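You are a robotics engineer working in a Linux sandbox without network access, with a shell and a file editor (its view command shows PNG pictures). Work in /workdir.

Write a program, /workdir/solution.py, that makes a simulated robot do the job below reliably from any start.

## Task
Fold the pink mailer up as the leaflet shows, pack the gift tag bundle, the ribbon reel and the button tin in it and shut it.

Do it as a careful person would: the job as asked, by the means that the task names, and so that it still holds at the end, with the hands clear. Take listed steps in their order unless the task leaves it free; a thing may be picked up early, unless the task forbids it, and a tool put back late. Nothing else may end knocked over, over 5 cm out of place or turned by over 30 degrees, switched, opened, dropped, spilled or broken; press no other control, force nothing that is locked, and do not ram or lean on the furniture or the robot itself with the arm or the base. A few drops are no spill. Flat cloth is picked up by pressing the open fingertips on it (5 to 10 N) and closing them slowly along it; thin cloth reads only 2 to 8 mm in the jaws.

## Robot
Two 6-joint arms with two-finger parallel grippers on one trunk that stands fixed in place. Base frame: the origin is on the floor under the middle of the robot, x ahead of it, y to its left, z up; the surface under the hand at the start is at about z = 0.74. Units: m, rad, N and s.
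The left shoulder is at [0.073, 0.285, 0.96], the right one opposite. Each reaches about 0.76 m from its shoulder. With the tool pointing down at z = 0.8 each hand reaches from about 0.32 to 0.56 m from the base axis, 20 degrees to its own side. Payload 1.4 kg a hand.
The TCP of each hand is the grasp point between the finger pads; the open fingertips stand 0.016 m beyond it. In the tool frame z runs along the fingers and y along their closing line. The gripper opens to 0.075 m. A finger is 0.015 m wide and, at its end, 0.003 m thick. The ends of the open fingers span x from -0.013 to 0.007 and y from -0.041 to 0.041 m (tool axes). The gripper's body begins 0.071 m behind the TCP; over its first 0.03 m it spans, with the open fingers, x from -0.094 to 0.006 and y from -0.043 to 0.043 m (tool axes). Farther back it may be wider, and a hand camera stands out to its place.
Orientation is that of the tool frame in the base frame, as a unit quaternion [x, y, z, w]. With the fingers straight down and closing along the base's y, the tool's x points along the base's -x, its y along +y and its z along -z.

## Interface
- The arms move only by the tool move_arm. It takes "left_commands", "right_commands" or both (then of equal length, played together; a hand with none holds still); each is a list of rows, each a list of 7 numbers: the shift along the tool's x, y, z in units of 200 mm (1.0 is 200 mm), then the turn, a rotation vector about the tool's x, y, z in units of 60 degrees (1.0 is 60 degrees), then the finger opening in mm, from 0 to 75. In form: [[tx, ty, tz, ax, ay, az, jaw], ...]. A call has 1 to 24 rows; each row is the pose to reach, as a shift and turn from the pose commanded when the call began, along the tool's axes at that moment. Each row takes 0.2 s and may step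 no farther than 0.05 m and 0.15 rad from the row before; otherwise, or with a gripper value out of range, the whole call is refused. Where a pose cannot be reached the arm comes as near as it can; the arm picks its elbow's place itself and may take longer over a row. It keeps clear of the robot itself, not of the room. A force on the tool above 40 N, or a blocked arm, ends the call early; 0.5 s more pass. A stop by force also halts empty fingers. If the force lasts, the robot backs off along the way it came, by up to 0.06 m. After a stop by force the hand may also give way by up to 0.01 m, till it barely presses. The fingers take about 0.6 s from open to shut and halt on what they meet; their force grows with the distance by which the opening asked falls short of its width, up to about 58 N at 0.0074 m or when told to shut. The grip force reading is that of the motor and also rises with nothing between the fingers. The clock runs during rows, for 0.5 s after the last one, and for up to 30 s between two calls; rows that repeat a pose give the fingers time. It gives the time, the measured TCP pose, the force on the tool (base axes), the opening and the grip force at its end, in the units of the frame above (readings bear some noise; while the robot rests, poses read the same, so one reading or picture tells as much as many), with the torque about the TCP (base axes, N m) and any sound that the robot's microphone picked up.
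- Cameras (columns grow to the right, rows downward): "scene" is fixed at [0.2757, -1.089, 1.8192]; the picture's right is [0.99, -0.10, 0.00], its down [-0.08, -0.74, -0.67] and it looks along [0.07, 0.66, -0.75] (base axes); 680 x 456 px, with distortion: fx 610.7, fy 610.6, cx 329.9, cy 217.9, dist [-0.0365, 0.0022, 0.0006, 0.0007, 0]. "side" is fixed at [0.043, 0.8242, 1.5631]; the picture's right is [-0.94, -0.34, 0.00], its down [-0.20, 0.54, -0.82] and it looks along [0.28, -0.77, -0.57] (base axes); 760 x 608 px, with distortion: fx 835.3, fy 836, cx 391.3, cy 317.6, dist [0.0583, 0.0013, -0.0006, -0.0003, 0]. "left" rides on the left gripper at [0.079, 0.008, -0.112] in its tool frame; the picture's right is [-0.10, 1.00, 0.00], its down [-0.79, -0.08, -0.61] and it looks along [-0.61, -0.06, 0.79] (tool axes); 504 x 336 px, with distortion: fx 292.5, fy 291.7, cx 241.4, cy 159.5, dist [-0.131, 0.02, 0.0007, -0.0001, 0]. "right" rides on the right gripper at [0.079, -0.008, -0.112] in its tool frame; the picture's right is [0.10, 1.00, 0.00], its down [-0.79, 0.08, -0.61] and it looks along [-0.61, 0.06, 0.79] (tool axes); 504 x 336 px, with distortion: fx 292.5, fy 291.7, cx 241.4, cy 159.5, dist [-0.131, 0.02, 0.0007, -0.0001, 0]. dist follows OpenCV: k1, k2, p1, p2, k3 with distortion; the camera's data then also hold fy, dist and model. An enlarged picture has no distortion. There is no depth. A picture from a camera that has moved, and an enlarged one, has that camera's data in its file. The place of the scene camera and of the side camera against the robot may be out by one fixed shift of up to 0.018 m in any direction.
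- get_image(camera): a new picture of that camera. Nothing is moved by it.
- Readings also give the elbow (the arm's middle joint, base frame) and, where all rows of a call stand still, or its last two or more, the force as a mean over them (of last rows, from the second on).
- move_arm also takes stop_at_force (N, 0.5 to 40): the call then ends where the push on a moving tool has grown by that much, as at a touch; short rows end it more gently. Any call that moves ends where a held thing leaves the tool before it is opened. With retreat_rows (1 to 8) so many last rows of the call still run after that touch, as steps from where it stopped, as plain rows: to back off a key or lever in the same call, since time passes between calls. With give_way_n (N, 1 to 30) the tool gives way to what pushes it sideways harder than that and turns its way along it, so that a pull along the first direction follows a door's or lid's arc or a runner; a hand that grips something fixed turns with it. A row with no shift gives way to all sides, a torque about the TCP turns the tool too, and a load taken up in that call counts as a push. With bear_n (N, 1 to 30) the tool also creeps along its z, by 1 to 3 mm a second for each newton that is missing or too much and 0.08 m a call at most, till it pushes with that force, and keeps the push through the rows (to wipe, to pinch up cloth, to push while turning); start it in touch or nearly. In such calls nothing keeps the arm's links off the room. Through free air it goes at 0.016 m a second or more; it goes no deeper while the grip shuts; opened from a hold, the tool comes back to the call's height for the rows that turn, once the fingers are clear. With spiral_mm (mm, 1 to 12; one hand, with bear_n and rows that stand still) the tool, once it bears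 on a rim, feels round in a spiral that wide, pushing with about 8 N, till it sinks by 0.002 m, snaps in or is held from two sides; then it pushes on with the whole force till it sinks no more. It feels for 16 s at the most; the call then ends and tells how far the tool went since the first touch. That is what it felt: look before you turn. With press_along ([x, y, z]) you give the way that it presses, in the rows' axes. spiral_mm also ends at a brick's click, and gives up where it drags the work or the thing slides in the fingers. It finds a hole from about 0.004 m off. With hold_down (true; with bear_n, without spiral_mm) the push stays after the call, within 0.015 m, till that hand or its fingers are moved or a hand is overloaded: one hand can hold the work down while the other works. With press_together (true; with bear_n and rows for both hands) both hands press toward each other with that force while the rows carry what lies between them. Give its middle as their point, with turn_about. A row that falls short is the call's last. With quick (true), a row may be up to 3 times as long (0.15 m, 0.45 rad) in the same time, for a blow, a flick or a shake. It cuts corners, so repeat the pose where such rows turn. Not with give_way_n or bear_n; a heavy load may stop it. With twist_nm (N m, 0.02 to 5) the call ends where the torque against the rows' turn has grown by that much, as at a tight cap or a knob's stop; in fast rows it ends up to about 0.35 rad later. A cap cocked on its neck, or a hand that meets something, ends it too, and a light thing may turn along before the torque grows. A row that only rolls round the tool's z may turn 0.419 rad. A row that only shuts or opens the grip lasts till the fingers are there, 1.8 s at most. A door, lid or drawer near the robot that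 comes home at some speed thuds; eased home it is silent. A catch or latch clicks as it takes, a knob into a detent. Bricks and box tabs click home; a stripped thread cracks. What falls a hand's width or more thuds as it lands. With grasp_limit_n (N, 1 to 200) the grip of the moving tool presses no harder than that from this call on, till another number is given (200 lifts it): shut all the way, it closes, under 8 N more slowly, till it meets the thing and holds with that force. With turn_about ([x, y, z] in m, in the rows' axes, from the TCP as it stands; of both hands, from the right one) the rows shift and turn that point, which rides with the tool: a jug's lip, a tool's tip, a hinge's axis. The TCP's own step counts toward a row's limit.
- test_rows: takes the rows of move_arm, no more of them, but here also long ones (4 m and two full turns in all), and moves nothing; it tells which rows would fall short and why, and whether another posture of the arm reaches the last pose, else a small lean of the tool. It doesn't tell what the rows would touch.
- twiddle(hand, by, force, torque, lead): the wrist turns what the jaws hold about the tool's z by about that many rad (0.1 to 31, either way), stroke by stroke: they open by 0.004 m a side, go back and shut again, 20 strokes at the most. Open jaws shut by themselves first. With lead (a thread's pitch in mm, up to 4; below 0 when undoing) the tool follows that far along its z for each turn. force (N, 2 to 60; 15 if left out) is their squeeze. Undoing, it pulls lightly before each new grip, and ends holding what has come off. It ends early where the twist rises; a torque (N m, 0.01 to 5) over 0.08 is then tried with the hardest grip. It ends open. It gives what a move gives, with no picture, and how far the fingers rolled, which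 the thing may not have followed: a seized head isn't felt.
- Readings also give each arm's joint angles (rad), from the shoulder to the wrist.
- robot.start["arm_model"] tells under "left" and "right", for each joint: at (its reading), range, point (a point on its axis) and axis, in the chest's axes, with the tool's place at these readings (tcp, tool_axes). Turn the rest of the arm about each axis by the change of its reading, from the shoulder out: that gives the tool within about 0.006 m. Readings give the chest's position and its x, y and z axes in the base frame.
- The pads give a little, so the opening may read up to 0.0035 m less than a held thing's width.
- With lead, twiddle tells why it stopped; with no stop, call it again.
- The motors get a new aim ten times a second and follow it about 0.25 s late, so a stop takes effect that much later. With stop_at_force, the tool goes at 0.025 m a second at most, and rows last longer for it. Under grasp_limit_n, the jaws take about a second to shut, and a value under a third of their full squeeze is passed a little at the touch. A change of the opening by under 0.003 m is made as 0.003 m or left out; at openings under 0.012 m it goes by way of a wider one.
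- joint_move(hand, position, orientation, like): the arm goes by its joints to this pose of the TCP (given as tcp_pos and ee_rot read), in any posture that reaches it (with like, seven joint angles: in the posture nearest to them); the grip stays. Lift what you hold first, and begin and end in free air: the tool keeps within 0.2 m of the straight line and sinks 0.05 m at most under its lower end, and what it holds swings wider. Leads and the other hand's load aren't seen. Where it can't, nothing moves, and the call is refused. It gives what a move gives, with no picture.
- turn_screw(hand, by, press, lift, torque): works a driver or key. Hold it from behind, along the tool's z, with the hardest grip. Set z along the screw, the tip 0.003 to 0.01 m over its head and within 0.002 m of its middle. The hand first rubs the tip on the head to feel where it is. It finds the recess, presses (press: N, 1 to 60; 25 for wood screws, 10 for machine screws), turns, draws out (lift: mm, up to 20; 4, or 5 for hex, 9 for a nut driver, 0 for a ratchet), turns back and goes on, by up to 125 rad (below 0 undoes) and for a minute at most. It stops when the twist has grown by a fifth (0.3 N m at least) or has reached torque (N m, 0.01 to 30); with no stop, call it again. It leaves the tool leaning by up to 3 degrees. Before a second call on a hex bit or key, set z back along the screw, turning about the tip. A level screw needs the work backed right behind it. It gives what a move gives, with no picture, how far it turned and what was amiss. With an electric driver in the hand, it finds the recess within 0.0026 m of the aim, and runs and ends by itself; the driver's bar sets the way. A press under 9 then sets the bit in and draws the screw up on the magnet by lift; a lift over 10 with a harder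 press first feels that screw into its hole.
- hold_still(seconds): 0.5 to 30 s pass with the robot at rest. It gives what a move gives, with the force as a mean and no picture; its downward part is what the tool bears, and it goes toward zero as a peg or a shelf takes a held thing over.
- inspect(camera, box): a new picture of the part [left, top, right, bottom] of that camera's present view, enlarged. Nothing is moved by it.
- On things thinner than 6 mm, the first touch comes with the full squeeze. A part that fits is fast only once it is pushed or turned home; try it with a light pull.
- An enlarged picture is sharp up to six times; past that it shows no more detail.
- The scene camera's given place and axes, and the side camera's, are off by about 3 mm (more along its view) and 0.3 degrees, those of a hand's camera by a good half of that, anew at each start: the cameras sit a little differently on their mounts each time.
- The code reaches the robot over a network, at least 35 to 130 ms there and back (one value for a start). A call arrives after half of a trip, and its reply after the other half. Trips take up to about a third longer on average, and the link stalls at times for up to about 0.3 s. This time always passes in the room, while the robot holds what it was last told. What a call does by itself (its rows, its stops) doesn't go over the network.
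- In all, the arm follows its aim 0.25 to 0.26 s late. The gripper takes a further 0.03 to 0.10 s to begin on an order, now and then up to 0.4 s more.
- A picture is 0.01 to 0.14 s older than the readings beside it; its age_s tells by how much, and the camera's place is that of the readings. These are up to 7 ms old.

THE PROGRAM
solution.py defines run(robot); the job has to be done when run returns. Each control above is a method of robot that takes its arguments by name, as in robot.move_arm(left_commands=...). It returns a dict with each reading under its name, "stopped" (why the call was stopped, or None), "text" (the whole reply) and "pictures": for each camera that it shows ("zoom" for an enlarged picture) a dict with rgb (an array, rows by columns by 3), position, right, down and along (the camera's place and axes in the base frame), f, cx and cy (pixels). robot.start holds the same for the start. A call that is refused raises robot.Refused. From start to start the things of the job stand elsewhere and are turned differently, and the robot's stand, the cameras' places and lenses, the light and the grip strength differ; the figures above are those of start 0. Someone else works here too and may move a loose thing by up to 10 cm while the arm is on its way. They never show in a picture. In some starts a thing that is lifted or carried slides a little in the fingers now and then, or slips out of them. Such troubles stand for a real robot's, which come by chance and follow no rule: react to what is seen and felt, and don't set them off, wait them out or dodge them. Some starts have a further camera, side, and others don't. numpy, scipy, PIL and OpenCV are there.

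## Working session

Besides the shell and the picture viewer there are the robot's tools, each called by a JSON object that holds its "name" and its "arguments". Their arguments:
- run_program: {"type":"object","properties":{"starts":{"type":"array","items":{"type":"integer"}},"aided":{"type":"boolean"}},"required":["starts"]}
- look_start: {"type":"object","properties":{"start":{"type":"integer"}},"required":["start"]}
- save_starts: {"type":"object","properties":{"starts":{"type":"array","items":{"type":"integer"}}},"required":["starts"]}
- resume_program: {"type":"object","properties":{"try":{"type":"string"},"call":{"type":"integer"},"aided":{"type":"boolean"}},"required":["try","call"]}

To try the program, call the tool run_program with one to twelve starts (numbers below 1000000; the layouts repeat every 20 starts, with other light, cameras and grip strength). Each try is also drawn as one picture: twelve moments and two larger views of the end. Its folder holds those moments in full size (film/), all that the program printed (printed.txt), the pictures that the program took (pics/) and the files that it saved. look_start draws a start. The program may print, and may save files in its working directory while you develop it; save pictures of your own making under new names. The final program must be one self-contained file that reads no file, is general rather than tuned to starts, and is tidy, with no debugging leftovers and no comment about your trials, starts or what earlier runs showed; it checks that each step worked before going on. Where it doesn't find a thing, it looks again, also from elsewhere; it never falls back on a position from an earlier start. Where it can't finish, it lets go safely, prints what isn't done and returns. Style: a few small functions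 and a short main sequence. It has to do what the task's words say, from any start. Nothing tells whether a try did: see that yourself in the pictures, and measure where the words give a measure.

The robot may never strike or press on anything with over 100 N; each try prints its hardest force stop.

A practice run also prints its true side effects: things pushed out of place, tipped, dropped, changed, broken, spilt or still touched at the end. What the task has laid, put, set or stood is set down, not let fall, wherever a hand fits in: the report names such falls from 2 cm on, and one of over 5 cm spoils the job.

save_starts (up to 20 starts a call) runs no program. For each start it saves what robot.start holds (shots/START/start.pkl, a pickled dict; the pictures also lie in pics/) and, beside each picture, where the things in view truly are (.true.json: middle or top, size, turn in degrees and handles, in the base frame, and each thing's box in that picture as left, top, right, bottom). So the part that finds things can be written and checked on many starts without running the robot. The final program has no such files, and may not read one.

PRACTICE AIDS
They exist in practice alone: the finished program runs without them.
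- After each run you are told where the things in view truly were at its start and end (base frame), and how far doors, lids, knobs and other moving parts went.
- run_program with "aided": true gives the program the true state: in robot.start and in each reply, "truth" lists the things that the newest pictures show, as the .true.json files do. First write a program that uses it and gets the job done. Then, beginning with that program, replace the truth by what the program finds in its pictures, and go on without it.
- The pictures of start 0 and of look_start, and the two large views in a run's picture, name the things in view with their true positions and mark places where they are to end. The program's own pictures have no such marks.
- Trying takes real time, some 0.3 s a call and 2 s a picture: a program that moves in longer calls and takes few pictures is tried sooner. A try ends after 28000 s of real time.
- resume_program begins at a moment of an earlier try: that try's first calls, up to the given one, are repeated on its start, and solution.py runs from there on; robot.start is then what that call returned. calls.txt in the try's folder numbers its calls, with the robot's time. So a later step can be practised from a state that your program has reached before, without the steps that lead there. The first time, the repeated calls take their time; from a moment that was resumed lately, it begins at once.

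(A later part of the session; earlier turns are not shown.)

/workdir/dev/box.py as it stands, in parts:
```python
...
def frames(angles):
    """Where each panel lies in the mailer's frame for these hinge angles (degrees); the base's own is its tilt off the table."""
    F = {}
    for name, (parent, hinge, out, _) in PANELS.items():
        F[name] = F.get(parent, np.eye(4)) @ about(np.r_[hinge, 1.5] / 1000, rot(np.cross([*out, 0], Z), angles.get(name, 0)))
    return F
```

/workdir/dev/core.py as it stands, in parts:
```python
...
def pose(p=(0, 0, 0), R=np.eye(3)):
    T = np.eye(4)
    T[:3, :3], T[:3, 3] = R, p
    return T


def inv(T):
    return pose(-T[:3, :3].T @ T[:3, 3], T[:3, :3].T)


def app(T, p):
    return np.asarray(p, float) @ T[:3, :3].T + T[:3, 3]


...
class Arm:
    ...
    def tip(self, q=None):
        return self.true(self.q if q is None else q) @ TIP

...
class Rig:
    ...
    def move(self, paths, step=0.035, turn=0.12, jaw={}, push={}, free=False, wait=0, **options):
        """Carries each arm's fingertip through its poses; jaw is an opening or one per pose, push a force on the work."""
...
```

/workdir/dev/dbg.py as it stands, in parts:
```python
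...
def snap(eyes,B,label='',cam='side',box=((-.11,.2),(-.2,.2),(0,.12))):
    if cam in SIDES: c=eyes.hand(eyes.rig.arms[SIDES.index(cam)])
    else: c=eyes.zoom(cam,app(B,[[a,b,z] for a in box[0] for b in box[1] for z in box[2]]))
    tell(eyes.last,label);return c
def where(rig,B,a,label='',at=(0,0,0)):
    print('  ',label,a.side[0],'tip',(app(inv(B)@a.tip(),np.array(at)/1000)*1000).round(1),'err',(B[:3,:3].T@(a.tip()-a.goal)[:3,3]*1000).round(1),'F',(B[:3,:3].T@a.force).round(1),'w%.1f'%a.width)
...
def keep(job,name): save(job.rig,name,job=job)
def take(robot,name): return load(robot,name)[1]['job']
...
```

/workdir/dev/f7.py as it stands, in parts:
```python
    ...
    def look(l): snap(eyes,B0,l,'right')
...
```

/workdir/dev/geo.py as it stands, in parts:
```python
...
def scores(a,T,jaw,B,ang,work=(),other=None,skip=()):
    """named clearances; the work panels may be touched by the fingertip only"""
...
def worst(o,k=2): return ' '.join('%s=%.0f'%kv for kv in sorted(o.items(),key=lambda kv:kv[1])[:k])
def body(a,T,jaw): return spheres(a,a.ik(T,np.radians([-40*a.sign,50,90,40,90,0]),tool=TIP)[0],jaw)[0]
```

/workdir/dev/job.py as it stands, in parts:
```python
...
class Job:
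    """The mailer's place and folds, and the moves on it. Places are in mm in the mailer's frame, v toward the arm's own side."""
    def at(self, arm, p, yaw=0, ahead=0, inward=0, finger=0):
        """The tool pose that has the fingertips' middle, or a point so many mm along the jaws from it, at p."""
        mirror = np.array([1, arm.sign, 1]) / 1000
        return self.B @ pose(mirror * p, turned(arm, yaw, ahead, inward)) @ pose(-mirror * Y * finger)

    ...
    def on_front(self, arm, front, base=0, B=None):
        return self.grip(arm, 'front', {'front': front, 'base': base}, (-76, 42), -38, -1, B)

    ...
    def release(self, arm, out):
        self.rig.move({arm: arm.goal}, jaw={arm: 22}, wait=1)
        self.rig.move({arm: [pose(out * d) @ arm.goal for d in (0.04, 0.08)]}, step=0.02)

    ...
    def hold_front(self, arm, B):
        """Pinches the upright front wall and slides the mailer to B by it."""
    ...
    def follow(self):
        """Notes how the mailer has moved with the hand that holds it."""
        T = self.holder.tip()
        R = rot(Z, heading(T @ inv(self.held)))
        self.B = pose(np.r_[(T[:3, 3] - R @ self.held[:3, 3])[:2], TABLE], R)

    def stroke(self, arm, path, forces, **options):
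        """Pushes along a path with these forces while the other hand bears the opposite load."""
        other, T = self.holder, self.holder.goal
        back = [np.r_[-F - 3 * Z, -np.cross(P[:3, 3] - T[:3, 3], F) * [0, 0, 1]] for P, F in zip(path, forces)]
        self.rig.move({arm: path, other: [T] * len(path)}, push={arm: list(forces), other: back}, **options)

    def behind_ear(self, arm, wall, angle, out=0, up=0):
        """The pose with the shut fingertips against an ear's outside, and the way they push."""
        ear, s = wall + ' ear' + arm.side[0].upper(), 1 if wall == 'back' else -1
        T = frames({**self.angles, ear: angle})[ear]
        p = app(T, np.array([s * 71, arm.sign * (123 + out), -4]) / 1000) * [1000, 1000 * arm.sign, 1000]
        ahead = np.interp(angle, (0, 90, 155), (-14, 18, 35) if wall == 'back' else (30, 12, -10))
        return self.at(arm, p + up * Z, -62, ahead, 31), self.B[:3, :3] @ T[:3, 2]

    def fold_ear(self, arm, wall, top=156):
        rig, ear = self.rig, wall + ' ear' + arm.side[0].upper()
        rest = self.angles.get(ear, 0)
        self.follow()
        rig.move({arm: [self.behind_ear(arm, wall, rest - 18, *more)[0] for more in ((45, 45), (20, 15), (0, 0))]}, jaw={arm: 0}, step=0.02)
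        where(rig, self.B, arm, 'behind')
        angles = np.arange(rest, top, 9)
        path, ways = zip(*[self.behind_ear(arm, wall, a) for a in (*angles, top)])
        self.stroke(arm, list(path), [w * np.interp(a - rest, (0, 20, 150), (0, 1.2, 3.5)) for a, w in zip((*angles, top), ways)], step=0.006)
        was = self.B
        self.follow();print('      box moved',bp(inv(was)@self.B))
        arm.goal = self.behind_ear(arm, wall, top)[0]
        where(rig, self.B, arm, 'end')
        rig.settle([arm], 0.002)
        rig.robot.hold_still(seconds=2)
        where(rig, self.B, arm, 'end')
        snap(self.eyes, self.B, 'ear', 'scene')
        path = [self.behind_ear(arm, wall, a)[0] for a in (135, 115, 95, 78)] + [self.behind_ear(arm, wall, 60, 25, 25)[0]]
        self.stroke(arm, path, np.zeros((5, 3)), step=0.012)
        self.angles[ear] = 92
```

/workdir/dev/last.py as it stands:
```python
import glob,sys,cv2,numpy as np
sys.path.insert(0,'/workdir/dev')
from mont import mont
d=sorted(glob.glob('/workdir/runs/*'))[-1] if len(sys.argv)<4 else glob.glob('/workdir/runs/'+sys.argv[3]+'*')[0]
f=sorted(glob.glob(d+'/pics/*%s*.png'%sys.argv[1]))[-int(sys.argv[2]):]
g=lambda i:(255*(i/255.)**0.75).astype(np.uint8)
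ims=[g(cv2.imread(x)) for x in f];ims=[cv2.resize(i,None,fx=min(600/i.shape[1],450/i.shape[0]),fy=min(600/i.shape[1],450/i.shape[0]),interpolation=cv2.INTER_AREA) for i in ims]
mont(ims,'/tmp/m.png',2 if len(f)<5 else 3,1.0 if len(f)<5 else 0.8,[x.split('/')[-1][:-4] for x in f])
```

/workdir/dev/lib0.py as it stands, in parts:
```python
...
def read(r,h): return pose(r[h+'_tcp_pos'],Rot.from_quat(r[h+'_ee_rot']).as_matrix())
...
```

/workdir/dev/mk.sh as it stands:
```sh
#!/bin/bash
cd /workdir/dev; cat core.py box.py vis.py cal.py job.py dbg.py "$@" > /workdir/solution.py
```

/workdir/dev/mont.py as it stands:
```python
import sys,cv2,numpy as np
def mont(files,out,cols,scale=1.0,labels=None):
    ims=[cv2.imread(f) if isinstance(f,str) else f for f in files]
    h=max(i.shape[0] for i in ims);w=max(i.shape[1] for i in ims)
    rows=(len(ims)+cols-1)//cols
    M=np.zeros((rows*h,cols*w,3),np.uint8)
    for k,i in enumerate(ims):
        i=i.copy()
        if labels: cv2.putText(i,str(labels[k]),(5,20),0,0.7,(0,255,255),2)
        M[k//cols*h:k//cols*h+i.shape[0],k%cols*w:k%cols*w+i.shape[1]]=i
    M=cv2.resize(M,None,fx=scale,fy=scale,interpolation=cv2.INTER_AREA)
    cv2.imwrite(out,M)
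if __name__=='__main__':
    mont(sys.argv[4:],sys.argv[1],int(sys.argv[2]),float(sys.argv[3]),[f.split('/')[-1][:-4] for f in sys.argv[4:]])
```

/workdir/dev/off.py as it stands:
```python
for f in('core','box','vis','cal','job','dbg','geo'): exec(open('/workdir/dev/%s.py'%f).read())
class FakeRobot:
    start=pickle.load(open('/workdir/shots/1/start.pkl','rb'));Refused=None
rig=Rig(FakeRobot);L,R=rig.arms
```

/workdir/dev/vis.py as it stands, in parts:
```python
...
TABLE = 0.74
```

{"name": "resume_program", "arguments": {"try": "039_start13", "call": 105, "aided": true}}

```text
start 13: the program ran to its end; ended at 230 s after 26 calls; force stops 0; side effects: mailer front is still touched; picture: runs/040_start13/film.png
truly, at the start (base frame, m): pink mailer middle [0.382, 0.0, 0.741], turned -118.0 degrees; gift tag bundle middle [0.508, 0.306, 0.748], turned 60.0 degrees; pink mailer inside top [0.386, -0.002, 0.743], turned -118.0 degrees; ribbon reel middle [0.377, -0.276, 0.748], turned -35.0 degrees; button tin middle [0.462, -0.257, 0.748], turned 83.0 degrees; pink mailer front wall middle [0.314, 0.037, 0.741], turned to 0.0 degrees (shut 90.0, open 0.0); pink mailer left front ear middle [0.368, 0.135, 0.741], turned to -0.0 degrees (shut 90.0, open 0.0); pink mailer right inner wall middle [0.297, -0.158, 0.741], turned to 0.0 degrees (shut 90.0, open 0.0); pink mailer right back ear middle [0.397, -0.135, 0.741], turned to 0.0 degrees (shut 90.0, open 0.0); pink mailer right wall top middle [0.311, -0.132, 0.741], turned to 0.0 degrees (shut 90.0, open 0.0); pink mailer left outer wall middle [0.439, 0.105, 0.741], turned to -0.0 degrees (shut 90.0, open 0.0); pink mailer right lid wing middle [0.471, -0.163, 0.741], turned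 to 0.0 degrees (shut 90.0, open 0.0); pink mailer right outer wall middle [0.325, -0.106, 0.741], turned to -0.0 degrees (shut 90.0, open 0.0); pink mailer left wall top middle [0.453, 0.132, 0.741], turned to -0.0 degrees (shut 90.0, open 0.0); pink mailer right front ear middle [0.262, -0.063, 0.741], turned to -0.0 degrees (shut 90.0, open 0.0); pink mailer left inner wall middle [0.467, 0.157, 0.741], turned to 0.0 degrees (shut 90.0, open 0.0)
truly, at the end (base frame, m): pink mailer middle [0.412, 0.006, 0.742], turned -89.0 degrees; gift tag bundle middle [0.508, 0.306, 0.748], turned 60.0 degrees; pink mailer inside top [0.416, 0.006, 0.743], turned -89.0 degrees; ribbon reel middle [0.377, -0.276, 0.748], turned -35.0 degrees; button tin middle [0.462, -0.257, 0.748], turned 83.0 degrees; pink mailer front wall middle [0.361, 0.005, 0.768], turned to 89.6 degrees (shut 90.0, open 0.0); pink mailer right front ear middle [0.359, -0.107, 0.767], turned to -10.3 degrees (shut 90.0, open 0.0); pink mailer right outer wall middle [0.415, -0.114, 0.742], turned to 0.5 degrees (shut 90.0, open 0.0); pink mailer left inner wall middle [0.409, 0.184, 0.75], turned to 14.3 degrees (shut 90.0, open 0.0); pink mailer left wall top middle [0.409, 0.156, 0.742], turned to 1.0 degrees (shut 90.0, open 0.0); pink mailer right wall top middle [0.415, -0.143, 0.742], turned to 0.8 degrees (shut 90.0, open 0.0); pink mailer left outer wall middle [0.41, 0.126, 0.742], turned to 0.7 degrees (shut 90.0, open 0.0); pink mailer left front ear middle [0.381, 0.095, 0.767], turned to 91.1 degrees (shut 90.0, open 0.0); pink mailer back wall middle [0.477, 0.008, 0.765], turned to 59.8 degrees (shut 90.0, open 0.0); pink mailer right back ear middle [0.479, -0.105, 0.763], turned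 to -1.1 degrees (shut 90.0, open 0.0); pink mailer right inner wall middle [0.416, -0.171, 0.749], turned to 14.4 degrees (shut 90.0, open 0.0)
truly, parts that move: pink mailer front wall turns from 90 (shut) to 0 (open) degrees: 0 at the start, 0 to 147.7 on the way, 89.6 at the end; pink mailer left front ear turns from 90 (shut) to 0 (open) degrees: -0 at the start, -26.2 to 172 on the way, 91.1 at the end; pink mailer right inner wall turns from 90 (shut) to 0 (open) degrees: 0 at the start, 0 to 14.5 on the way, 14.4 at the end; pink mailer right back ear turns from 90 (shut) to 0 (open) degrees: 0 at the start, -1.1 to 0.6 on the way, -1.1 at the end; pink mailer right wall top turns from 90 (shut) to 0 (open) degrees: 0 at the start, 0 to 1.1 on the way, 0.8 at the end; pink mailer left outer wall turns from 90 (shut) to 0 (open) degrees: -0 at the start, -0 to 1.5 on the way, 0.7 at the end; pink mailer right lid wing turns from 90 (shut) to 0 (open) degrees: 0 at the start, 0 to 0.5 on the way, 0.5 at the end; pink mailer right outer wall turns from 90 (shut) to 0 (open) degrees: -0 at the start, -0 to 2.1 on the way, 0.5 at the end
   around r tip [-53.6 -43.6  26.2] err [-0.2 -1.6  0.1] F [0.9 0.  3.9] w26.4
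   shut r tip [-52.6 -43.2  27.4] err [ 0.9 -1.2  1.3] F [-6.2 -2.   1.8] w2.2
[look] box (417.0 2.0 -1.0) tilt 0 z 1 Lfrea=-10 Lin=14 Lou=1 Lto=1 Rbaea=-1 Rfrea=-10 Rin=14 Rto=1 ba=77 fr=90
     fit-true (1.6 1.5 0.5) moved (2.7 3.9 -0.5) tipfix [[-0.8, -1.1, 2.3]] [112 151]
CHECKPOINT a5 call 115
   behind l tip [-72.3 118.4  21.6] err [-0.4  1.9  0.5] F [-3.1  2.3  4.4] w0.0
      box moved (3.1 2.1 0.1)
   end l tip [-48.   56.8  23.1] err [-15.1  -5.3   1.9] F [-3.6  1.9  1.8] w0.0
   end l tip [-33.5  62.   20.3] err [-0.6 -0.1 -1. ] F [-5.4  0.5  2.5] w0.0
[ear] box (421.0 4.0 0.0) tilt 0 z 2 Lbaea=2 Lfrea=156 Lin=14 Lou=1 Lto=1 Rbaea=-1 Rfrea=-10 Rto=1 ba=76 fr=88
   behind l tip [ 74.4 119.8  24.1] err [ 4.5 -0.4  6.7] F [6.4 0.9 0.1] w0.0
      box moved (-6.5 4.2 1.7)
   end l tip [59.5 55.5 37.7] err [21.6 -6.6 12.8] F [-1.4  1.4  1.8] w0.0
   end l tip [37.7 61.9 25.2] err [-0.2 -0.2  0.4] F [ 3.4 -1.8 -3.1] w0.0
[ear] box (412.0 7.0 2.0) tilt 0 z 2 Lbaea=141 Lfrea=91 Lin=14 Lliwi=1 Lou=1 Lto=1 Rfrea=-10 Rto=1 ba=59 fr=89
[look] box (412.0 6.0 1.0) tilt 0 z 2 Lfrea=91 Lin=14 Lou=1 Lto=1 Rbaea=-1 Rfrea=-10 Rin=14 Rto=1 ba=60 fr=90
     fit-true (0.9 0.7 0.2) moved (-0.0 -3.0 -0.6) tipfix [[-0.4, -0.8, 1.8]] [145 205]
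[rest] box (412.0 6.0 1.0) tilt 0 z 2 Lfrea=91 Lin=14 Lou=1 Lto=1 Rbaea=-1 Rfrea=-10 Rin=14 Rto=1 ba=60 fr=90
CHECKPOINT a6 call 131
```

```bash
cd /workdir; sed -i 's/(0, 1.2, 3.5)/(0, 0.3, 0.7)/' dev/job.py; cat > dev/g7.py <<'E'
def run(robot):
    job=take(robot,'a5');rig=job.rig;L,R=rig.arms
    job.fold_ear(L,'front')
    job.fold_ear(L,'back')
    rig.move({L:job.at(L,(-30,190,80),-40,15,31)},free=True)
    job.look([L])
    rig.move({L:job.at(L,(-50,150,120),60,0,35)},free=True)
    job.release(R,Z)
    rig.move({R:job.at(R,(-50,170,110),20,10,30)},free=True)
    job.look([L,R])
    job.hold_front(L,pose([.42,0,TABLE]))
    rig.move({R:job.at(R,(-60,180,80),-62,20,31)},free=True)
    job.look([R])
    job.held=inv(job.B)@L.tip()
    job.fold_ear(R,'front')
    job.fold_ear(R,'back')
    rig.move({R:job.at(R,(-30,190,80),-40,15,31)},free=True)
    job.look([R]);snap(job.eyes,job.B,'rest','scene')
    keep(job,'a6')
E
dev/mk.sh g7.py; python3 dev/last.py zoom 3
```

```text
(no output)
```

{"name": "resume_program", "arguments": {"try": "040_start13", "call": 115, "aided": true}}

```text
start 13: the program ran to its end; ended at 276 s after 41 calls; force stops 0; side effects: mailer front is still touched; picture: runs/041_start13/film.png
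truly, at the start (base frame, m): pink mailer middle [0.382, 0.0, 0.741], turned -118.0 degrees; gift tag bundle middle [0.508, 0.306, 0.748], turned 60.0 degrees; pink mailer inside top [0.386, -0.002, 0.743], turned -118.0 degrees; ribbon reel middle [0.377, -0.276, 0.748], turned -35.0 degrees; button tin middle [0.462, -0.257, 0.748], turned 83.0 degrees; pink mailer front wall middle [0.314, 0.037, 0.741], turned to 0.0 degrees (shut 90.0, open 0.0); pink mailer left front ear middle [0.368, 0.135, 0.741], turned to -0.0 degrees (shut 90.0, open 0.0); pink mailer right inner wall middle [0.297, -0.158, 0.741], turned to 0.0 degrees (shut 90.0, open 0.0); pink mailer right back ear middle [0.397, -0.135, 0.741], turned to 0.0 degrees (shut 90.0, open 0.0); pink mailer right wall top middle [0.311, -0.132, 0.741], turned to 0.0 degrees (shut 90.0, open 0.0); pink mailer left outer wall middle [0.439, 0.105, 0.741], turned to -0.0 degrees (shut 90.0, open 0.0); pink mailer right lid wing middle [0.471, -0.163, 0.741], turned to 0.0 degrees (shut 90.0, open 0.0); pink mailer right outer wall middle [0.325, -0.106, 0.741], turned to -0.0 degrees (shut 90.0, open 0.0); pink mailer left wall top middle [0.453, 0.132, 0.741], turned to -0.0 degrees (shut 90.0, open 0.0); pink mailer right front ear middle [0.262, -0.063, 0.741], turned to -0.0 degrees (shut 90.0, open 0.0); pink mailer left inner wall middle [0.467, 0.157, 0.741], turned to 0.0 degrees (shut 90.0, open 0.0)
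truly, at the end (base frame, m): pink mailer middle [0.416, 0.0, 0.741], turned -90.0 degrees; gift tag bundle middle [0.508, 0.306, 0.748], turned 60.0 degrees; pink mailer inside top [0.42, 0.0, 0.743], turned -90.0 degrees; ribbon reel middle [0.377, -0.276, 0.748], turned -35.0 degrees; button tin middle [0.462, -0.257, 0.748], turned 83.0 degrees; pink mailer left front ear middle [0.387, 0.092, 0.766], turned to 85.5 degrees (shut 90.0, open 0.0); pink mailer front wall middle [0.365, 0.0, 0.768], turned to 90.3 degrees (shut 90.0, open 0.0); pink mailer right inner wall middle [0.416, -0.178, 0.749], turned to 14.4 degrees (shut 90.0, open 0.0); pink mailer left outer wall middle [0.416, 0.12, 0.742], turned to 0.6 degrees (shut 90.0, open 0.0); pink mailer left back ear middle [0.46, 0.094, 0.774], turned to 79.4 degrees (shut 90.0, open 0.0); pink mailer right wall top middle [0.416, -0.15, 0.742], turned to 0.8 degrees (shut 90.0, open 0.0); pink mailer left wall top middle [0.416, 0.15, 0.742], turned to 1.0 degrees (shut 90.0, open 0.0); pink mailer right outer wall middle [0.416, -0.12, 0.742], turned to 0.4 degrees (shut 90.0, open 0.0); pink mailer right front ear middle [0.387, -0.091, 0.766], turned to 87.4 degrees (shut 90.0, open 0.0); pink mailer back wall middle [0.48, 0.0, 0.765], turned to 61.6 degrees (shut 90.0, open 0.0); pink mailer left inner wall middle [0.416, 0.178, 0.749], turned to 14.3 degrees (shut 90.0, open 0.0)
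truly, parts that move: pink mailer front wall turns from 90 (shut) to 0 (open) degrees: 0 at the start, 0 to 90.3 on the way, 90.3 at the end; pink mailer left front ear turns from 90 (shut) to 0 (open) degrees: -0 at the start, -10.3 to 151.1 on the way, 85.5 at the end; pink mailer right inner wall turns from 90 (shut) to 0 (open) degrees: 0 at the start, 0 to 14.4 on the way, 14.4 at the end; pink mailer right back ear turns from 90 (shut) to 0 (open) degrees: 0 at the start, -1.1 to 153.1 on the way, 82.5 at the end; pink mailer right wall top turns from 90 (shut) to 0 (open) degrees: 0 at the start, 0 to 0.9 on the way, 0.8 at the end; pink mailer left outer wall turns from 90 (shut) to 0 (open) degrees: -0 at the start, -0 to 0.8 on the way, 0.6 at the end; pink mailer right lid wing turns from 90 (shut) to 0 (open) degrees: 0 at the start, 0 to 0.5 on the way, 0.4 at the end; pink mailer right outer wall turns from 90 (shut) to 0 (open) degrees: -0 at the start, -0 to 0.5 on the way, 0.4 at the end
[-3.1  2.   3.9] w0.0
      box moved (-0.4 1.1 0.2)
   end l tip [-31.2  62.6  21.6] err [1.7 0.5 0.3] F [-6.   3.   2.5] w0.0
   end l tip [-31.2  62.6  21.6] err [1.7 0.5 0.3] F [-6.   3.   2.5] w0.0
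[ear] box (417.0 2.0 -1.0) tilt 0 z 1 Lbaea=2 Lfrea=151 Lin=14 Lou=1 Lto=1 Rbaea=-1 Rfrea=-10 Rto=1 ba=77 fr=90
   behind l tip [ 78.3 119.7  31.4] err [ 8.4 -0.5 14.1] F [0.6 0.2 2.9] w0.0
      box moved (-1.8 0.7 0.9)
   end l tip [42.4 61.4 28.9] err [ 4.6 -0.7  4. ] F [-2.1  1.5  1.9] w0.0
   end l tip [37.4 63.5 24.4] err [-0.5  1.4 -0.5] F [0.6 1.  1.4] w0.0
[ear] box (415.0 3.0 0.0) tilt 0 z 1 Lbaea=140 Lfrea=86 Lin=14 Lliwi=1 Lou=1 Lto=1 Rfrea=-10 Rto=1 ba=64 fr=90
[look] box (415.0 3.0 0.0) tilt 0 z 1 Lfrea=86 Lin=14 Lou=1 Lto=1 Rbaea=-1 Rfrea=-10 Rin=14 Rto=1 ba=64 fr=90
     fit-true (0.5 0.7 0.6) moved (-0.2 -1.6 -0.2) tipfix [[-0.5, -0.9, 1.7]] [137 195]
[look] box (415.0 3.0 0.0) tilt 0 z 1 Lbaea=80 Lfrea=86 Lin=14 Lliwi=1 Lou=1 Lto=1 Rbaea=-1 Rfrea=-10 Rin=14 Rto=1
     fit-true (-0.0 -0.6 0.2) moved (-0.5 -1.3 -0.4) tipfix [[0.2, -1.0, 1.1], [-0.1, 1.4, 0.5]] [502 793]
   around l tip [-51.5  41.6  26.5] err [-0.1 -0.4  0.3] F [1.2 0.4 2.8] w26.0
   shut l tip [-52.8  42.5  26.5] err [-1.4  0.5  0.3] F [-4.6  2.1  0.3] w2.4
[look] box (417.0 2.0 0.0) tilt 0 z 2 Lbaea=79 Lfrea=86 Lin=14 Lto=1 Rfrea=-10 Rin=14 Rto=1 ba=65 fr=90
     fit-true (2.0 -0.5 -0.3) moved (3.1 1.8 -0.3) tipfix [[-1.0, 0.9, 0.9]] [112 154]
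   behind r tip [ -71.  -117.2   22.1] err [ 0.8 -0.8  0.9] F [-3.6 -2.9  4.2] w0.0
      box moved (-0.0 -0.9 -0.1)
   end r tip [-31.4 -62.2  22. ] err [ 1.4 -0.1  0.9] F [-6.4 -2.2  2.3] w0.0
   end r tip [-31.4 -62.2  22. ] err [ 1.4 -0.1  0.9] F [-6.4 -2.2  2.3] w0.0
[ear] box (417.0 1.0 0.0) tilt 0 z 2 Lbaea=79 Lfrea=86 Lto=1 Rbaea=-1 Rfrea=154 Rin=14 Rto=1 ba=65 fr=90
   behind r tip [  83.8 -116.4   29.5] err [ 9.6  2.9 17.1] F [ 5.  -0.5  0.2] w0.0
      box moved (-0.5 -1.4 -0.4)
   end r tip [ 47.3 -61.9  28.8] err [4.2 0.2 1.6] F [-1.5 -1.9  3.9] w0.0
   end r tip [ 43.2 -61.2  27.8] err [0.1 0.9 0.6] F [0.6 0.3 1.9] w0.0
[ear] box (416.0 0.0 0.0) tilt 0 z 1 Lbaea=79 Lfrea=86 Rbaea=145 Rfrea=87 Rto=1 ba=62 fr=90
[look] box (416.0 0.0 0.0) tilt 0 z 1 Lbaea=79 Lfrea=86 Lin=14 Lto=1 Rfrea=87 Rin=14 Rto=1 ba=62 fr=90
     fit-true (0.8 -0.2 0.2) moved (-1.1 0.9 1.0) tipfix [[-0.5, 0.4, 0.9]] [146 201]
[rest] box (416.0 0.0 0.0) tilt 0 z 1 Lbaea=79 Lfrea=86 Lin=14 Lto=1 Rfrea=87 Rin=14 Rto=1 ba=62 fr=90
CHECKPOINT a6 call 156
```

```bash
cd /workdir; ls runs/041_start13/film; awk '$1>=115 && $1<=135' runs/041_start13/calls.txt | cut -c1-100 | tr '\n' ';'; python3 dev/last.py zoom 5
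```

```text
00_183s.png
01_193s.png
02_193s.png
03_206s.png
04_219s.png
05_231s.png
06_231s.png
07_243s.png
08_257s.png
09_271s.png
10_271s.png
11_276s.png
115 199.3 s get_image;116 201.2 s move_arm;117 206.1 s move_arm;118 208.8 s hold_still;119 208.9 s inspect;120 211.6 s move_arm;121 214.3 s move_arm;122 219.0 s move_arm;123 220.1 s move_arm;124 222.7 s hold_still;125 222.9 s inspect;126 225.4 s move_arm;127 226.8 s move_arm;128 227.0 s get_image;129 230.6 s move_arm;130 231.6 s move_arm;131 233.1 s move_arm;132 236.1 s move_arm;133 236.2 s get_image;134 236.4 s get_image;135 238.5 s move_arm;
```

View /tmp/m.png

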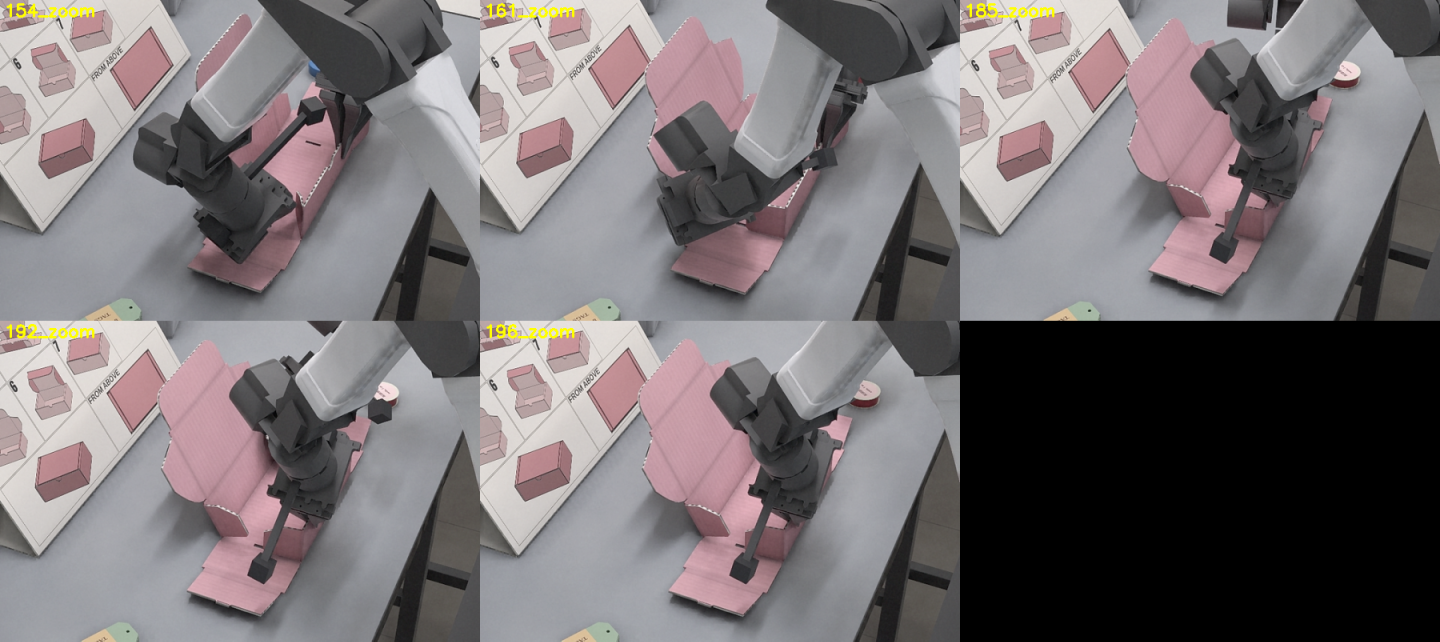

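```bash
cd /workdir; cat > dev/g8.py <<'E'
def run(robot):
    job=take(robot,'a5');rig=job.rig;L,R=rig.arms
    job.fold_ear(L,'front')
    keep(job,'a5b')
    def s(l):
        where(rig,job.B,L,l);print('     q',np.degrees(L.q).round(),np.degrees(L.want-L.q).round(1));snap(job.eyes,job.B,l,'scene')
    for more in ((45, 45), (20, 15), (0, 0)):
        rig.move({L:job.behind_ear(L,'back',-18,*more)[0]},step=0.02);s(str(more))
    for aa in ((0,15,30),(45,60,75,90),(105,120),(135,150),(135,120,105,90,75)):
        rig.move({L:[job.behind_ear(L,'back',a)[0] for a in aa]},step=0.006);s(str(aa[-1]))
E
dev/mk.sh g8.py
```

```text
(no output)
```

{"name": "resume_program", "arguments": {"try": "040_start13", "call": 115, "aided": true}}

```text
start 13: the program ran to its end; ended at 227 s after 21 calls; force stops 0; side effects: mailer front is still touched; mailer left back ear is still touched; picture: runs/042_start13/film.png
truly, at the start (base frame, m): pink mailer middle [0.382, 0.0, 0.741], turned -118.0 degrees; gift tag bundle middle [0.508, 0.306, 0.748], turned 60.0 degrees; pink mailer inside top [0.386, -0.002, 0.743], turned -118.0 degrees; ribbon reel middle [0.377, -0.276, 0.748], turned -35.0 degrees; button tin middle [0.462, -0.257, 0.748], turned 83.0 degrees; pink mailer front wall middle [0.314, 0.037, 0.741], turned to 0.0 degrees (shut 90.0, open 0.0); pink mailer left front ear middle [0.368, 0.135, 0.741], turned to -0.0 degrees (shut 90.0, open 0.0); pink mailer right inner wall middle [0.297, -0.158, 0.741], turned to 0.0 degrees (shut 90.0, open 0.0); pink mailer right back ear middle [0.397, -0.135, 0.741], turned to 0.0 degrees (shut 90.0, open 0.0); pink mailer right wall top middle [0.311, -0.132, 0.741], turned to 0.0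 degrees (shut 90.0, open 0.0); pink mailer left outer wall middle [0.439, 0.105, 0.741], turned to -0.0 degrees (shut 90.0, open 0.0); pink mailer right lid wing middle [0.471, -0.163, 0.741], turned to 0.0 degrees (shut 90.0, open 0.0); pink mailer right outer wall middle [0.325, -0.106, 0.741], turned to -0.0 degrees (shut 90.0, open 0.0); pink mailer left wall top middle [0.453, 0.132, 0.741], turned to -0.0 degrees (shut 90.0, open 0.0); pink mailer right front ear middle [0.262, -0.063, 0.741], turned to -0.0 degrees (shut 90.0, open 0.0); pink mailer left inner wall middle [0.467, 0.157, 0.741], turned to 0.0 degrees (shut 90.0, open 0.0)
truly, at the end (base frame, m): pink mailer middle [0.416, 0.003, 0.741], turned -90.0 degrees; gift tag bundle middle [0.508, 0.306, 0.748], turned 60.0 degrees; pink mailer inside top [0.42, 0.003, 0.743], turned -90.0 degrees; ribbon reel middle [0.377, -0.276, 0.748], turned -35.0 degrees; button tin middle [0.462, -0.257, 0.748], turned 83.0 degrees; pink mailer left back ear middle [0.456, 0.096, 0.773], turned to 81.3 degrees (shut 90.0, open 0.0); pink mailer left outer wall middle [0.415, 0.123, 0.742], turned to 0.7 degrees (shut 90.0, open 0.0); pink mailer front wall middle [0.364, 0.003, 0.768], turned to 89.8 degrees (shut 90.0, open 0.0); pink mailer right front ear middle [0.36, -0.109, 0.767], turned to -10.3 degrees (shut 90.0, open 0.0); pink mailer left front ear middle [0.386, 0.095, 0.767], turned to 85.1 degrees (shut 90.0, open 0.0); pink mailer left wall top middle [0.415, 0.153, 0.742], turned to 1.0 degrees (shut 90.0, open 0.0); pink mailer left inner wall middle [0.415, 0.181, 0.749], turned to 14.3 degrees (shut 90.0, open 0.0); pink mailer left lid wing middle [0.506, 0.104, 0.837], turned to 1.4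 degrees (shut 90.0, open 0.0); pink mailer right outer wall middle [0.416, -0.117, 0.742], turned to 0.4 degrees (shut 90.0, open 0.0); pink mailer right wall top middle [0.416, -0.147, 0.742], turned to 0.8 degrees (shut 90.0, open 0.0); pink mailer back wall middle [0.477, 0.003, 0.766], turned to 67.0 degrees (shut 90.0, open 0.0)
truly, parts that move: pink mailer front wall turns from 90 (shut) to 0 (open) degrees: 0 at the start, 0 to 92.1 on the way, 89.8 at the end; pink mailer left front ear turns from 90 (shut) to 0 (open) degrees: -0 at the start, -10.3 to 149.7 on the way, 85.1 at the end; pink mailer right inner wall turns from 90 (shut) to 0 (open) degrees: 0 at the start, 0 to 14.4 on the way, 14.4 at the end; pink mailer right back ear turns from 90 (shut) to 0 (open) degrees: 0 at the start, -1.1 to 0 on the way, -1.1 at the end; pink mailer right wall top turns from 90 (shut) to 0 (open) degrees: 0 at the start, 0 to 0.9 on the way, 0.8 at the end; pink mailer left outer wall turns from 90 (shut) to 0 (open) degrees: -0 at the start, -0 to 0.7 on the way, 0.7 at the end; pink mailer right lid wing turns from 90 (shut) to 0 (open) degrees: 0 at the start, 0 to 0 on the way, 0 at the end; pink mailer right outer wall turns from 90 (shut) to 0 (open) degrees: -0 at the start, -0 to 0.4 on the way, 0.4 at the end
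   behind l tip [-72.  118.   22.1] err [-0.2  1.6  1. ] F [-3.1  2.   3.9] w0.0
      box moved (-0.1 0.8 0.2)
   end l tip [-31.7  63.6  21.2] err [ 1.3  1.5 -0.1] F [-6.   3.   2.3] w0.0
   end l tip [-31.7  63.6  21.2] err [ 1.3  1.5 -0.1] F [-6.   3.   2.3] w0.0
[ear] box (417.0 2.0 -1.0) tilt 0 z 1 Lbaea=2 Lfrea=150 Lin=14 Lou=1 Lto=1 Rbaea=-1 Rfrea=-10 Rto=1 ba=77 fr=90
CHECKPOINT a5b call 120
   (45, 45) l tip [ 95.4 163.6  55.3] err [11.   1.1 -3.7] F [-10.3  -1.2   0.9] w0.0
     q [ 1. 70. 45. 76. 59. 61.] [ 0.1  0.4 -0.7  3.8 -0.2  0.4]
[(45, 45)] box (417.0 2.0 -1.0) tilt 0 z 1 Lbaea=2 Lin=14 Lliwi=1 Lou=1 Lto=1 Rbaea=-1 Rfrea=-10 Rto=1 ba=77 fr=90
   (20, 15) l tip [ 79.6 137.   41.4] err [ 2.7 -1.7 10.6] F [ 1.1 -0.4  1.3] w0.0
     q [ 4. 70. 49. 73. 59. 64.] [-0.2  0.9  0.8 -1.  -0.1 -0.1]
[(20, 15)] box (417.0 2.0 0.0) tilt 0 z 1 Lbaea=2 Lin=14 Lliwi=1 Lou=1 Lto=1 Rbaea=-1 Rfrea=-10 Rto=1 ba=77 fr=90
   (0, 0) l tip [ 69.8 119.1  16.5] err [-1.  -0.6 -0.6] F [ 7.3  1.  -1.9] w0.0
     q [ 6. 70. 55. 66. 58. 67.] [-0.1  0.7 -1.5  1.1  0.  -0.6]
[(0, 0)] box (417.0 2.0 0.0) tilt 0 z 1 Lbaea=2 Lfrea=85 Lin=14 Lliwi=1 Lou=1 Lto=1 Rfrea=-10 Rto=1 ba=77 fr=90
   30 l tip [ 47.9 123.3  22.7] err [ 3.6  2.  -0.7] F [ 9.7  0.7 -3.4] w0.0
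     q [ 7. 54. 84. 42. 60. 68.] [ 0.2 -0.1  0.3  0.3 -0.5 -0.7]
[30] box (415.0 3.0 1.0) tilt 2 z 3 Lbaea=12 Lfrea=85 Lin=14 Lliwi=1 Lou=1 Lto=1 Rfrea=-10 Rto=1 ba=82 fr=92
   90 l tip [ 27.3 101.   23.9] err [ 3.6  5.5 -4.3] F [ 7.7  1.4 -3.5] w0.0
     q [ 12.  39. 116.   2.  65.  73.] [ 0.4 -0.4  0.   0.4 -1.2 -0.8]
[90] box (415.0 3.0 1.0) tilt 0 z 2 Lbaea=77 Lfrea=85 Lin=14 Lliwi=1 Lou=1 Lto=1 Rfrea=-10 Rto=1 ba=83 fr=90
   120 l tip [22.8 82.8 20.1] err [-2.5  4.6 -7.7] F [ 6.3  0.7 -4.4] w0.0
     q [ 15.  38. 122. -11.  67.  75.] [ 0.4 -0.9  0.  -0.6 -0.3 -0.4]
[120] box (415.0 3.0 0.0) tilt 0 z 1 Lbaea=113 Lfrea=85 Lin=14 Lliwi=1 Lou=1 Lto=1 Rfrea=-10 Rto=1 ba=75 fr=90
   150 l tip [33.5 65.6 23. ] err [-1.6  1.5 -2.5] F [1.4 2.  4.2] w0.0
     q [ 18.  39. 126. -24.  70.  76.] [-0.  -0.1 -0.2 -0.3 -0.4 -0.6]
[150] box (415.0 3.0 0.0) tilt 0 z 1 Lbaea=141 Lfrea=85 Lin=14 Lliwi=1 Lou=1 Lto=1 Rfrea=-10 Rto=1 ba=67 fr=90
   75 l tip [ 27.6 102.7  27.8] err [ 1.4 -1.2  0.2] F [-6.8 -0.1  2.8] w0.0
     q [ 10.  41. 110.  12.  62.  70.] [-0.1 -0.1  0.1  0.6  0.1  0.5]
[75] box (416.0 3.0 0.0) tilt 0 z 1 Lbaea=81 Lfrea=85 Lin=14 Lliwi=1 Lou=1 Lto=1 Rfrea=-10 Rto=1 ba=67 fr=90
```

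```bash
cd /workdir
cat >> dev/job.py <<'E'

    def on_side(self, arm, folds, inward, ahead, width, reach=33):
        """The pose with the inner fingertip on the outside of a side's inner wall, and the way it pushes."""
        tag = arm.side[0].upper()
        T = frames(dict(zip(('outer' + tag, 'top' + tag, 'inner' + tag), folds)))['inner' + tag]
        back = np.interp(sum(folds), (110, 200), (4, 1))
        p = app(T, np.array([-10, arm.sign * (153.3 + reach), -back]) / 1000) * [1000, 1000 * arm.sign, 1000]
        return self.at(arm, p, 0, ahead, inward, -width / 2), self.B[:3, :3] @ T[:3, 2]

    ROLL = [((4, 1, 15), 45, 12, 0), ((15, 2, 16), 45, 14, 0), ((30, 3, 18), 43, 16, 10), ((45, 5, 20), 40, 18, 30), ((60, 8, 22), 38, 20, 45),
            ((75, 11, 25), 36, 23, 55), ((90, 15, 28), 35, 26, 58), ((90, 28, 37), 35, 28, 58), ((90, 42, 48), 32, 30, 54),
            ((90, 54, 59), 24, 30, 48), ((90, 65, 70), 15, 30, 38), ((90, 75, 77), 8, 30, 29), ((90, 83, 83), 3, 30, 21)]

    def fold_side(self, arm):
        rig = self.rig
        self.follow()
        rig.move({arm: [self.at(arm, (-10, v, z), 0, 12, 45) for v, z in ((232, 60), (224, 22))]}, jaw={arm: 0}, step=0.02)
        rig.move({arm: self.at(arm, (-10, 219, 4), 0, 12, 45)}, step=0.006)
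        where(rig, self.B, arm, 'beside')
        rig.move({arm: self.at(arm, (-10, 197, 5), 0, 12, 45)}, step=0.006)
        self.side_snap(arm, 'under')
        for part in (self.ROLL[:4], self.ROLL[4:7], self.ROLL[7:9], self.ROLL[9:11], self.ROLL[11:]):
            path, ways = zip(*[self.on_side(arm, *key) for key in part])
            forces = [w * np.interp(sum(key[0]), (20, 130, 180, 230), (0.5, 1.5, 2, 0)) for key, w in zip(part, ways)]
            self.stroke(arm, list(path), forces, step=0.008, jaw={arm: [key[3] for key in part]})
            self.side_snap(arm, str(part[-1][0]))
        rig.move({arm: self.at(arm, (-10, 89.7, 20), 0, 30, 0)}, jaw={arm: 0}, step=0.002, wait=4, grasp_limit_n=30)
        print(rig.reply['text'][-300:])
        self.side_snap(arm, 'squeezed')
        rig.move({arm: arm.goal}, jaw={arm: 24}, wait=2)
        rig.move({arm: arm.goal @ pose([0, 0, -0.08])}, step=0.02)
        self.side_snap(arm, 'off')

    def side_snap(self, arm, label):
        where(self.rig, self.B, arm, label, (0, -arm.sign * arm.jaw / 2, 0))
        snap(self.eyes, self.B, label, arm.side)
E
cat > /tmp/o2.py <<'E'
exec(open('/workdir/dev/off.py').read())
job=Job();job.B=B=pose([.42,0,TABLE])
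job.angles=ang={'back':85,'front':90,'innerL':14,'innerR':14,'front earL':90,'back earL':90}
H=body(R,job.on_front(R,90),3)
for v,z in((232,60),(219,4)): print(worst(scores(L,job.at(L,(-10,v,z),0,12,45),0,B,ang,[],H),4))
for key in job.ROLL:
    T=job.on_side(L,*key)[0];a={**ang,**dict(zip(('outerL','topL','innerL'),key[0]))}
    print(key,(app(inv(B)@T,[0,-key[3]/2000,0])*1000).round(),(app(inv(B)@T,[0,key[3]/2000,0])*1000).round(),worst(scores(L,T,key[3],B,a,['innerL','outerL','topL'],H),4))
T=job.at(L,(-10,89.7,20),0,30,0)
for TT in(T,T@pose([0,0,-.08])):print(worst(scores(L,TT,10,B,{**ang,'outerL':90,'topL':90,'innerL':90},[],H,skip=['innerL','outerL','topL','front earL','back earL']),4))
E
python3 /tmp/o2.py
```

```text
innerL:finger=52 J5=55 table=73 topL:finger=96
innerL:finger=14 table=17 J5=55 topL:finger=63
((4, 1, 15), 45, 12, 0) [-10. 186.  12.] [-10. 186.  12.] innerL:finger=4 table=25 topL:finger=50 J5=56
((15, 2, 16), 45, 14, 0) [-10. 182.  31.] [-10. 182.  31.] innerL:finger=4 table=44 topL:finger=51 J5=56
((30, 3, 18), 43, 16, 10) [-10. 170.  54.] [ -8. 177.  47.] innerL:finger=7 topL:finger=52 outerL:finger=58 J5=60
((45, 5, 20), 40, 18, 30) [-10. 152.  74.] [ -4. 175.  55.] innerL:finger=12 topL:finger=51 outerL:finger=58 wingL:finger=59
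((60, 8, 22), 38, 20, 45) [-10. 128.  87.] [ -1. 163.  61.] innerL:finger=18 wingL:finger=47 topL:finger=51 front earL:finger=51
((75, 11, 25), 36, 23, 55) [-10. 101.  93.] [  3. 145.  63.] innerL:finger=20 front earL:finger=42 wingL:finger=44 topL:finger=48
((90, 15, 28), 35, 26, 58) [-10.  72.  89.] [  5. 120.  59.] innerL:finger=21 flap:finger=27 back earL:finger=34 lid:finger=34
((90, 28, 37), 35, 28, 58) [-10.  62.  78.] [  6. 109.  49.] back earL:finger=20 innerL:finger=21 front earL:finger=21 wingL:finger=23
((90, 42, 48), 32, 30, 54) [-10.  56.  63.] [  4. 101.  38.] back earL:finger=10 front earL:finger=11 wingL:finger=13 innerL:finger=18
((90, 54, 59), 24, 30, 48) [-10.  56.  48.] [ -0. 100.  31.] front earL:finger=9 back earL:finger=9 wingL:finger=11 innerL:finger=16
((90, 65, 70), 15, 30, 38) [-10.  62.  36.] [-5. 98. 27.] front earL:finger=7 back earL:finger=9 wingL:finger=14 innerL:finger=14
((90, 75, 77), 8, 30, 29) [-10.  69.  28.] [-8. 97. 25.] front earL:finger=6 back earL:finger=9 outerL:finger=13 topL:finger=13
((90, 83, 83), 3, 30, 21) [-10.  76.  24.] [-9. 97. 23.] front earL:finger=5 outerL:finger=9 topL:finger=9 back earL:finger=9
front:finger=11 base:finger=15 wingL:finger=21 lid:finger=21
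slab=26 front:finger=31 arm:rail=45 flap:finger=67
```

```bash
cd /workdir; cat > dev/g9.py <<'E'
def run(robot):
    job=take(robot,'a6');rig=job.rig;L,R=rig.arms
    job.fold_side(R)
    rig.move({R:job.at(R,(-40,170,110),40,10,31)},free=True)
    job.look([R]);snap(job.eyes,job.B,'rest','scene')
    keep(job,'a7')
E
dev/mk.sh g9.py
```

```text
(no output)
```

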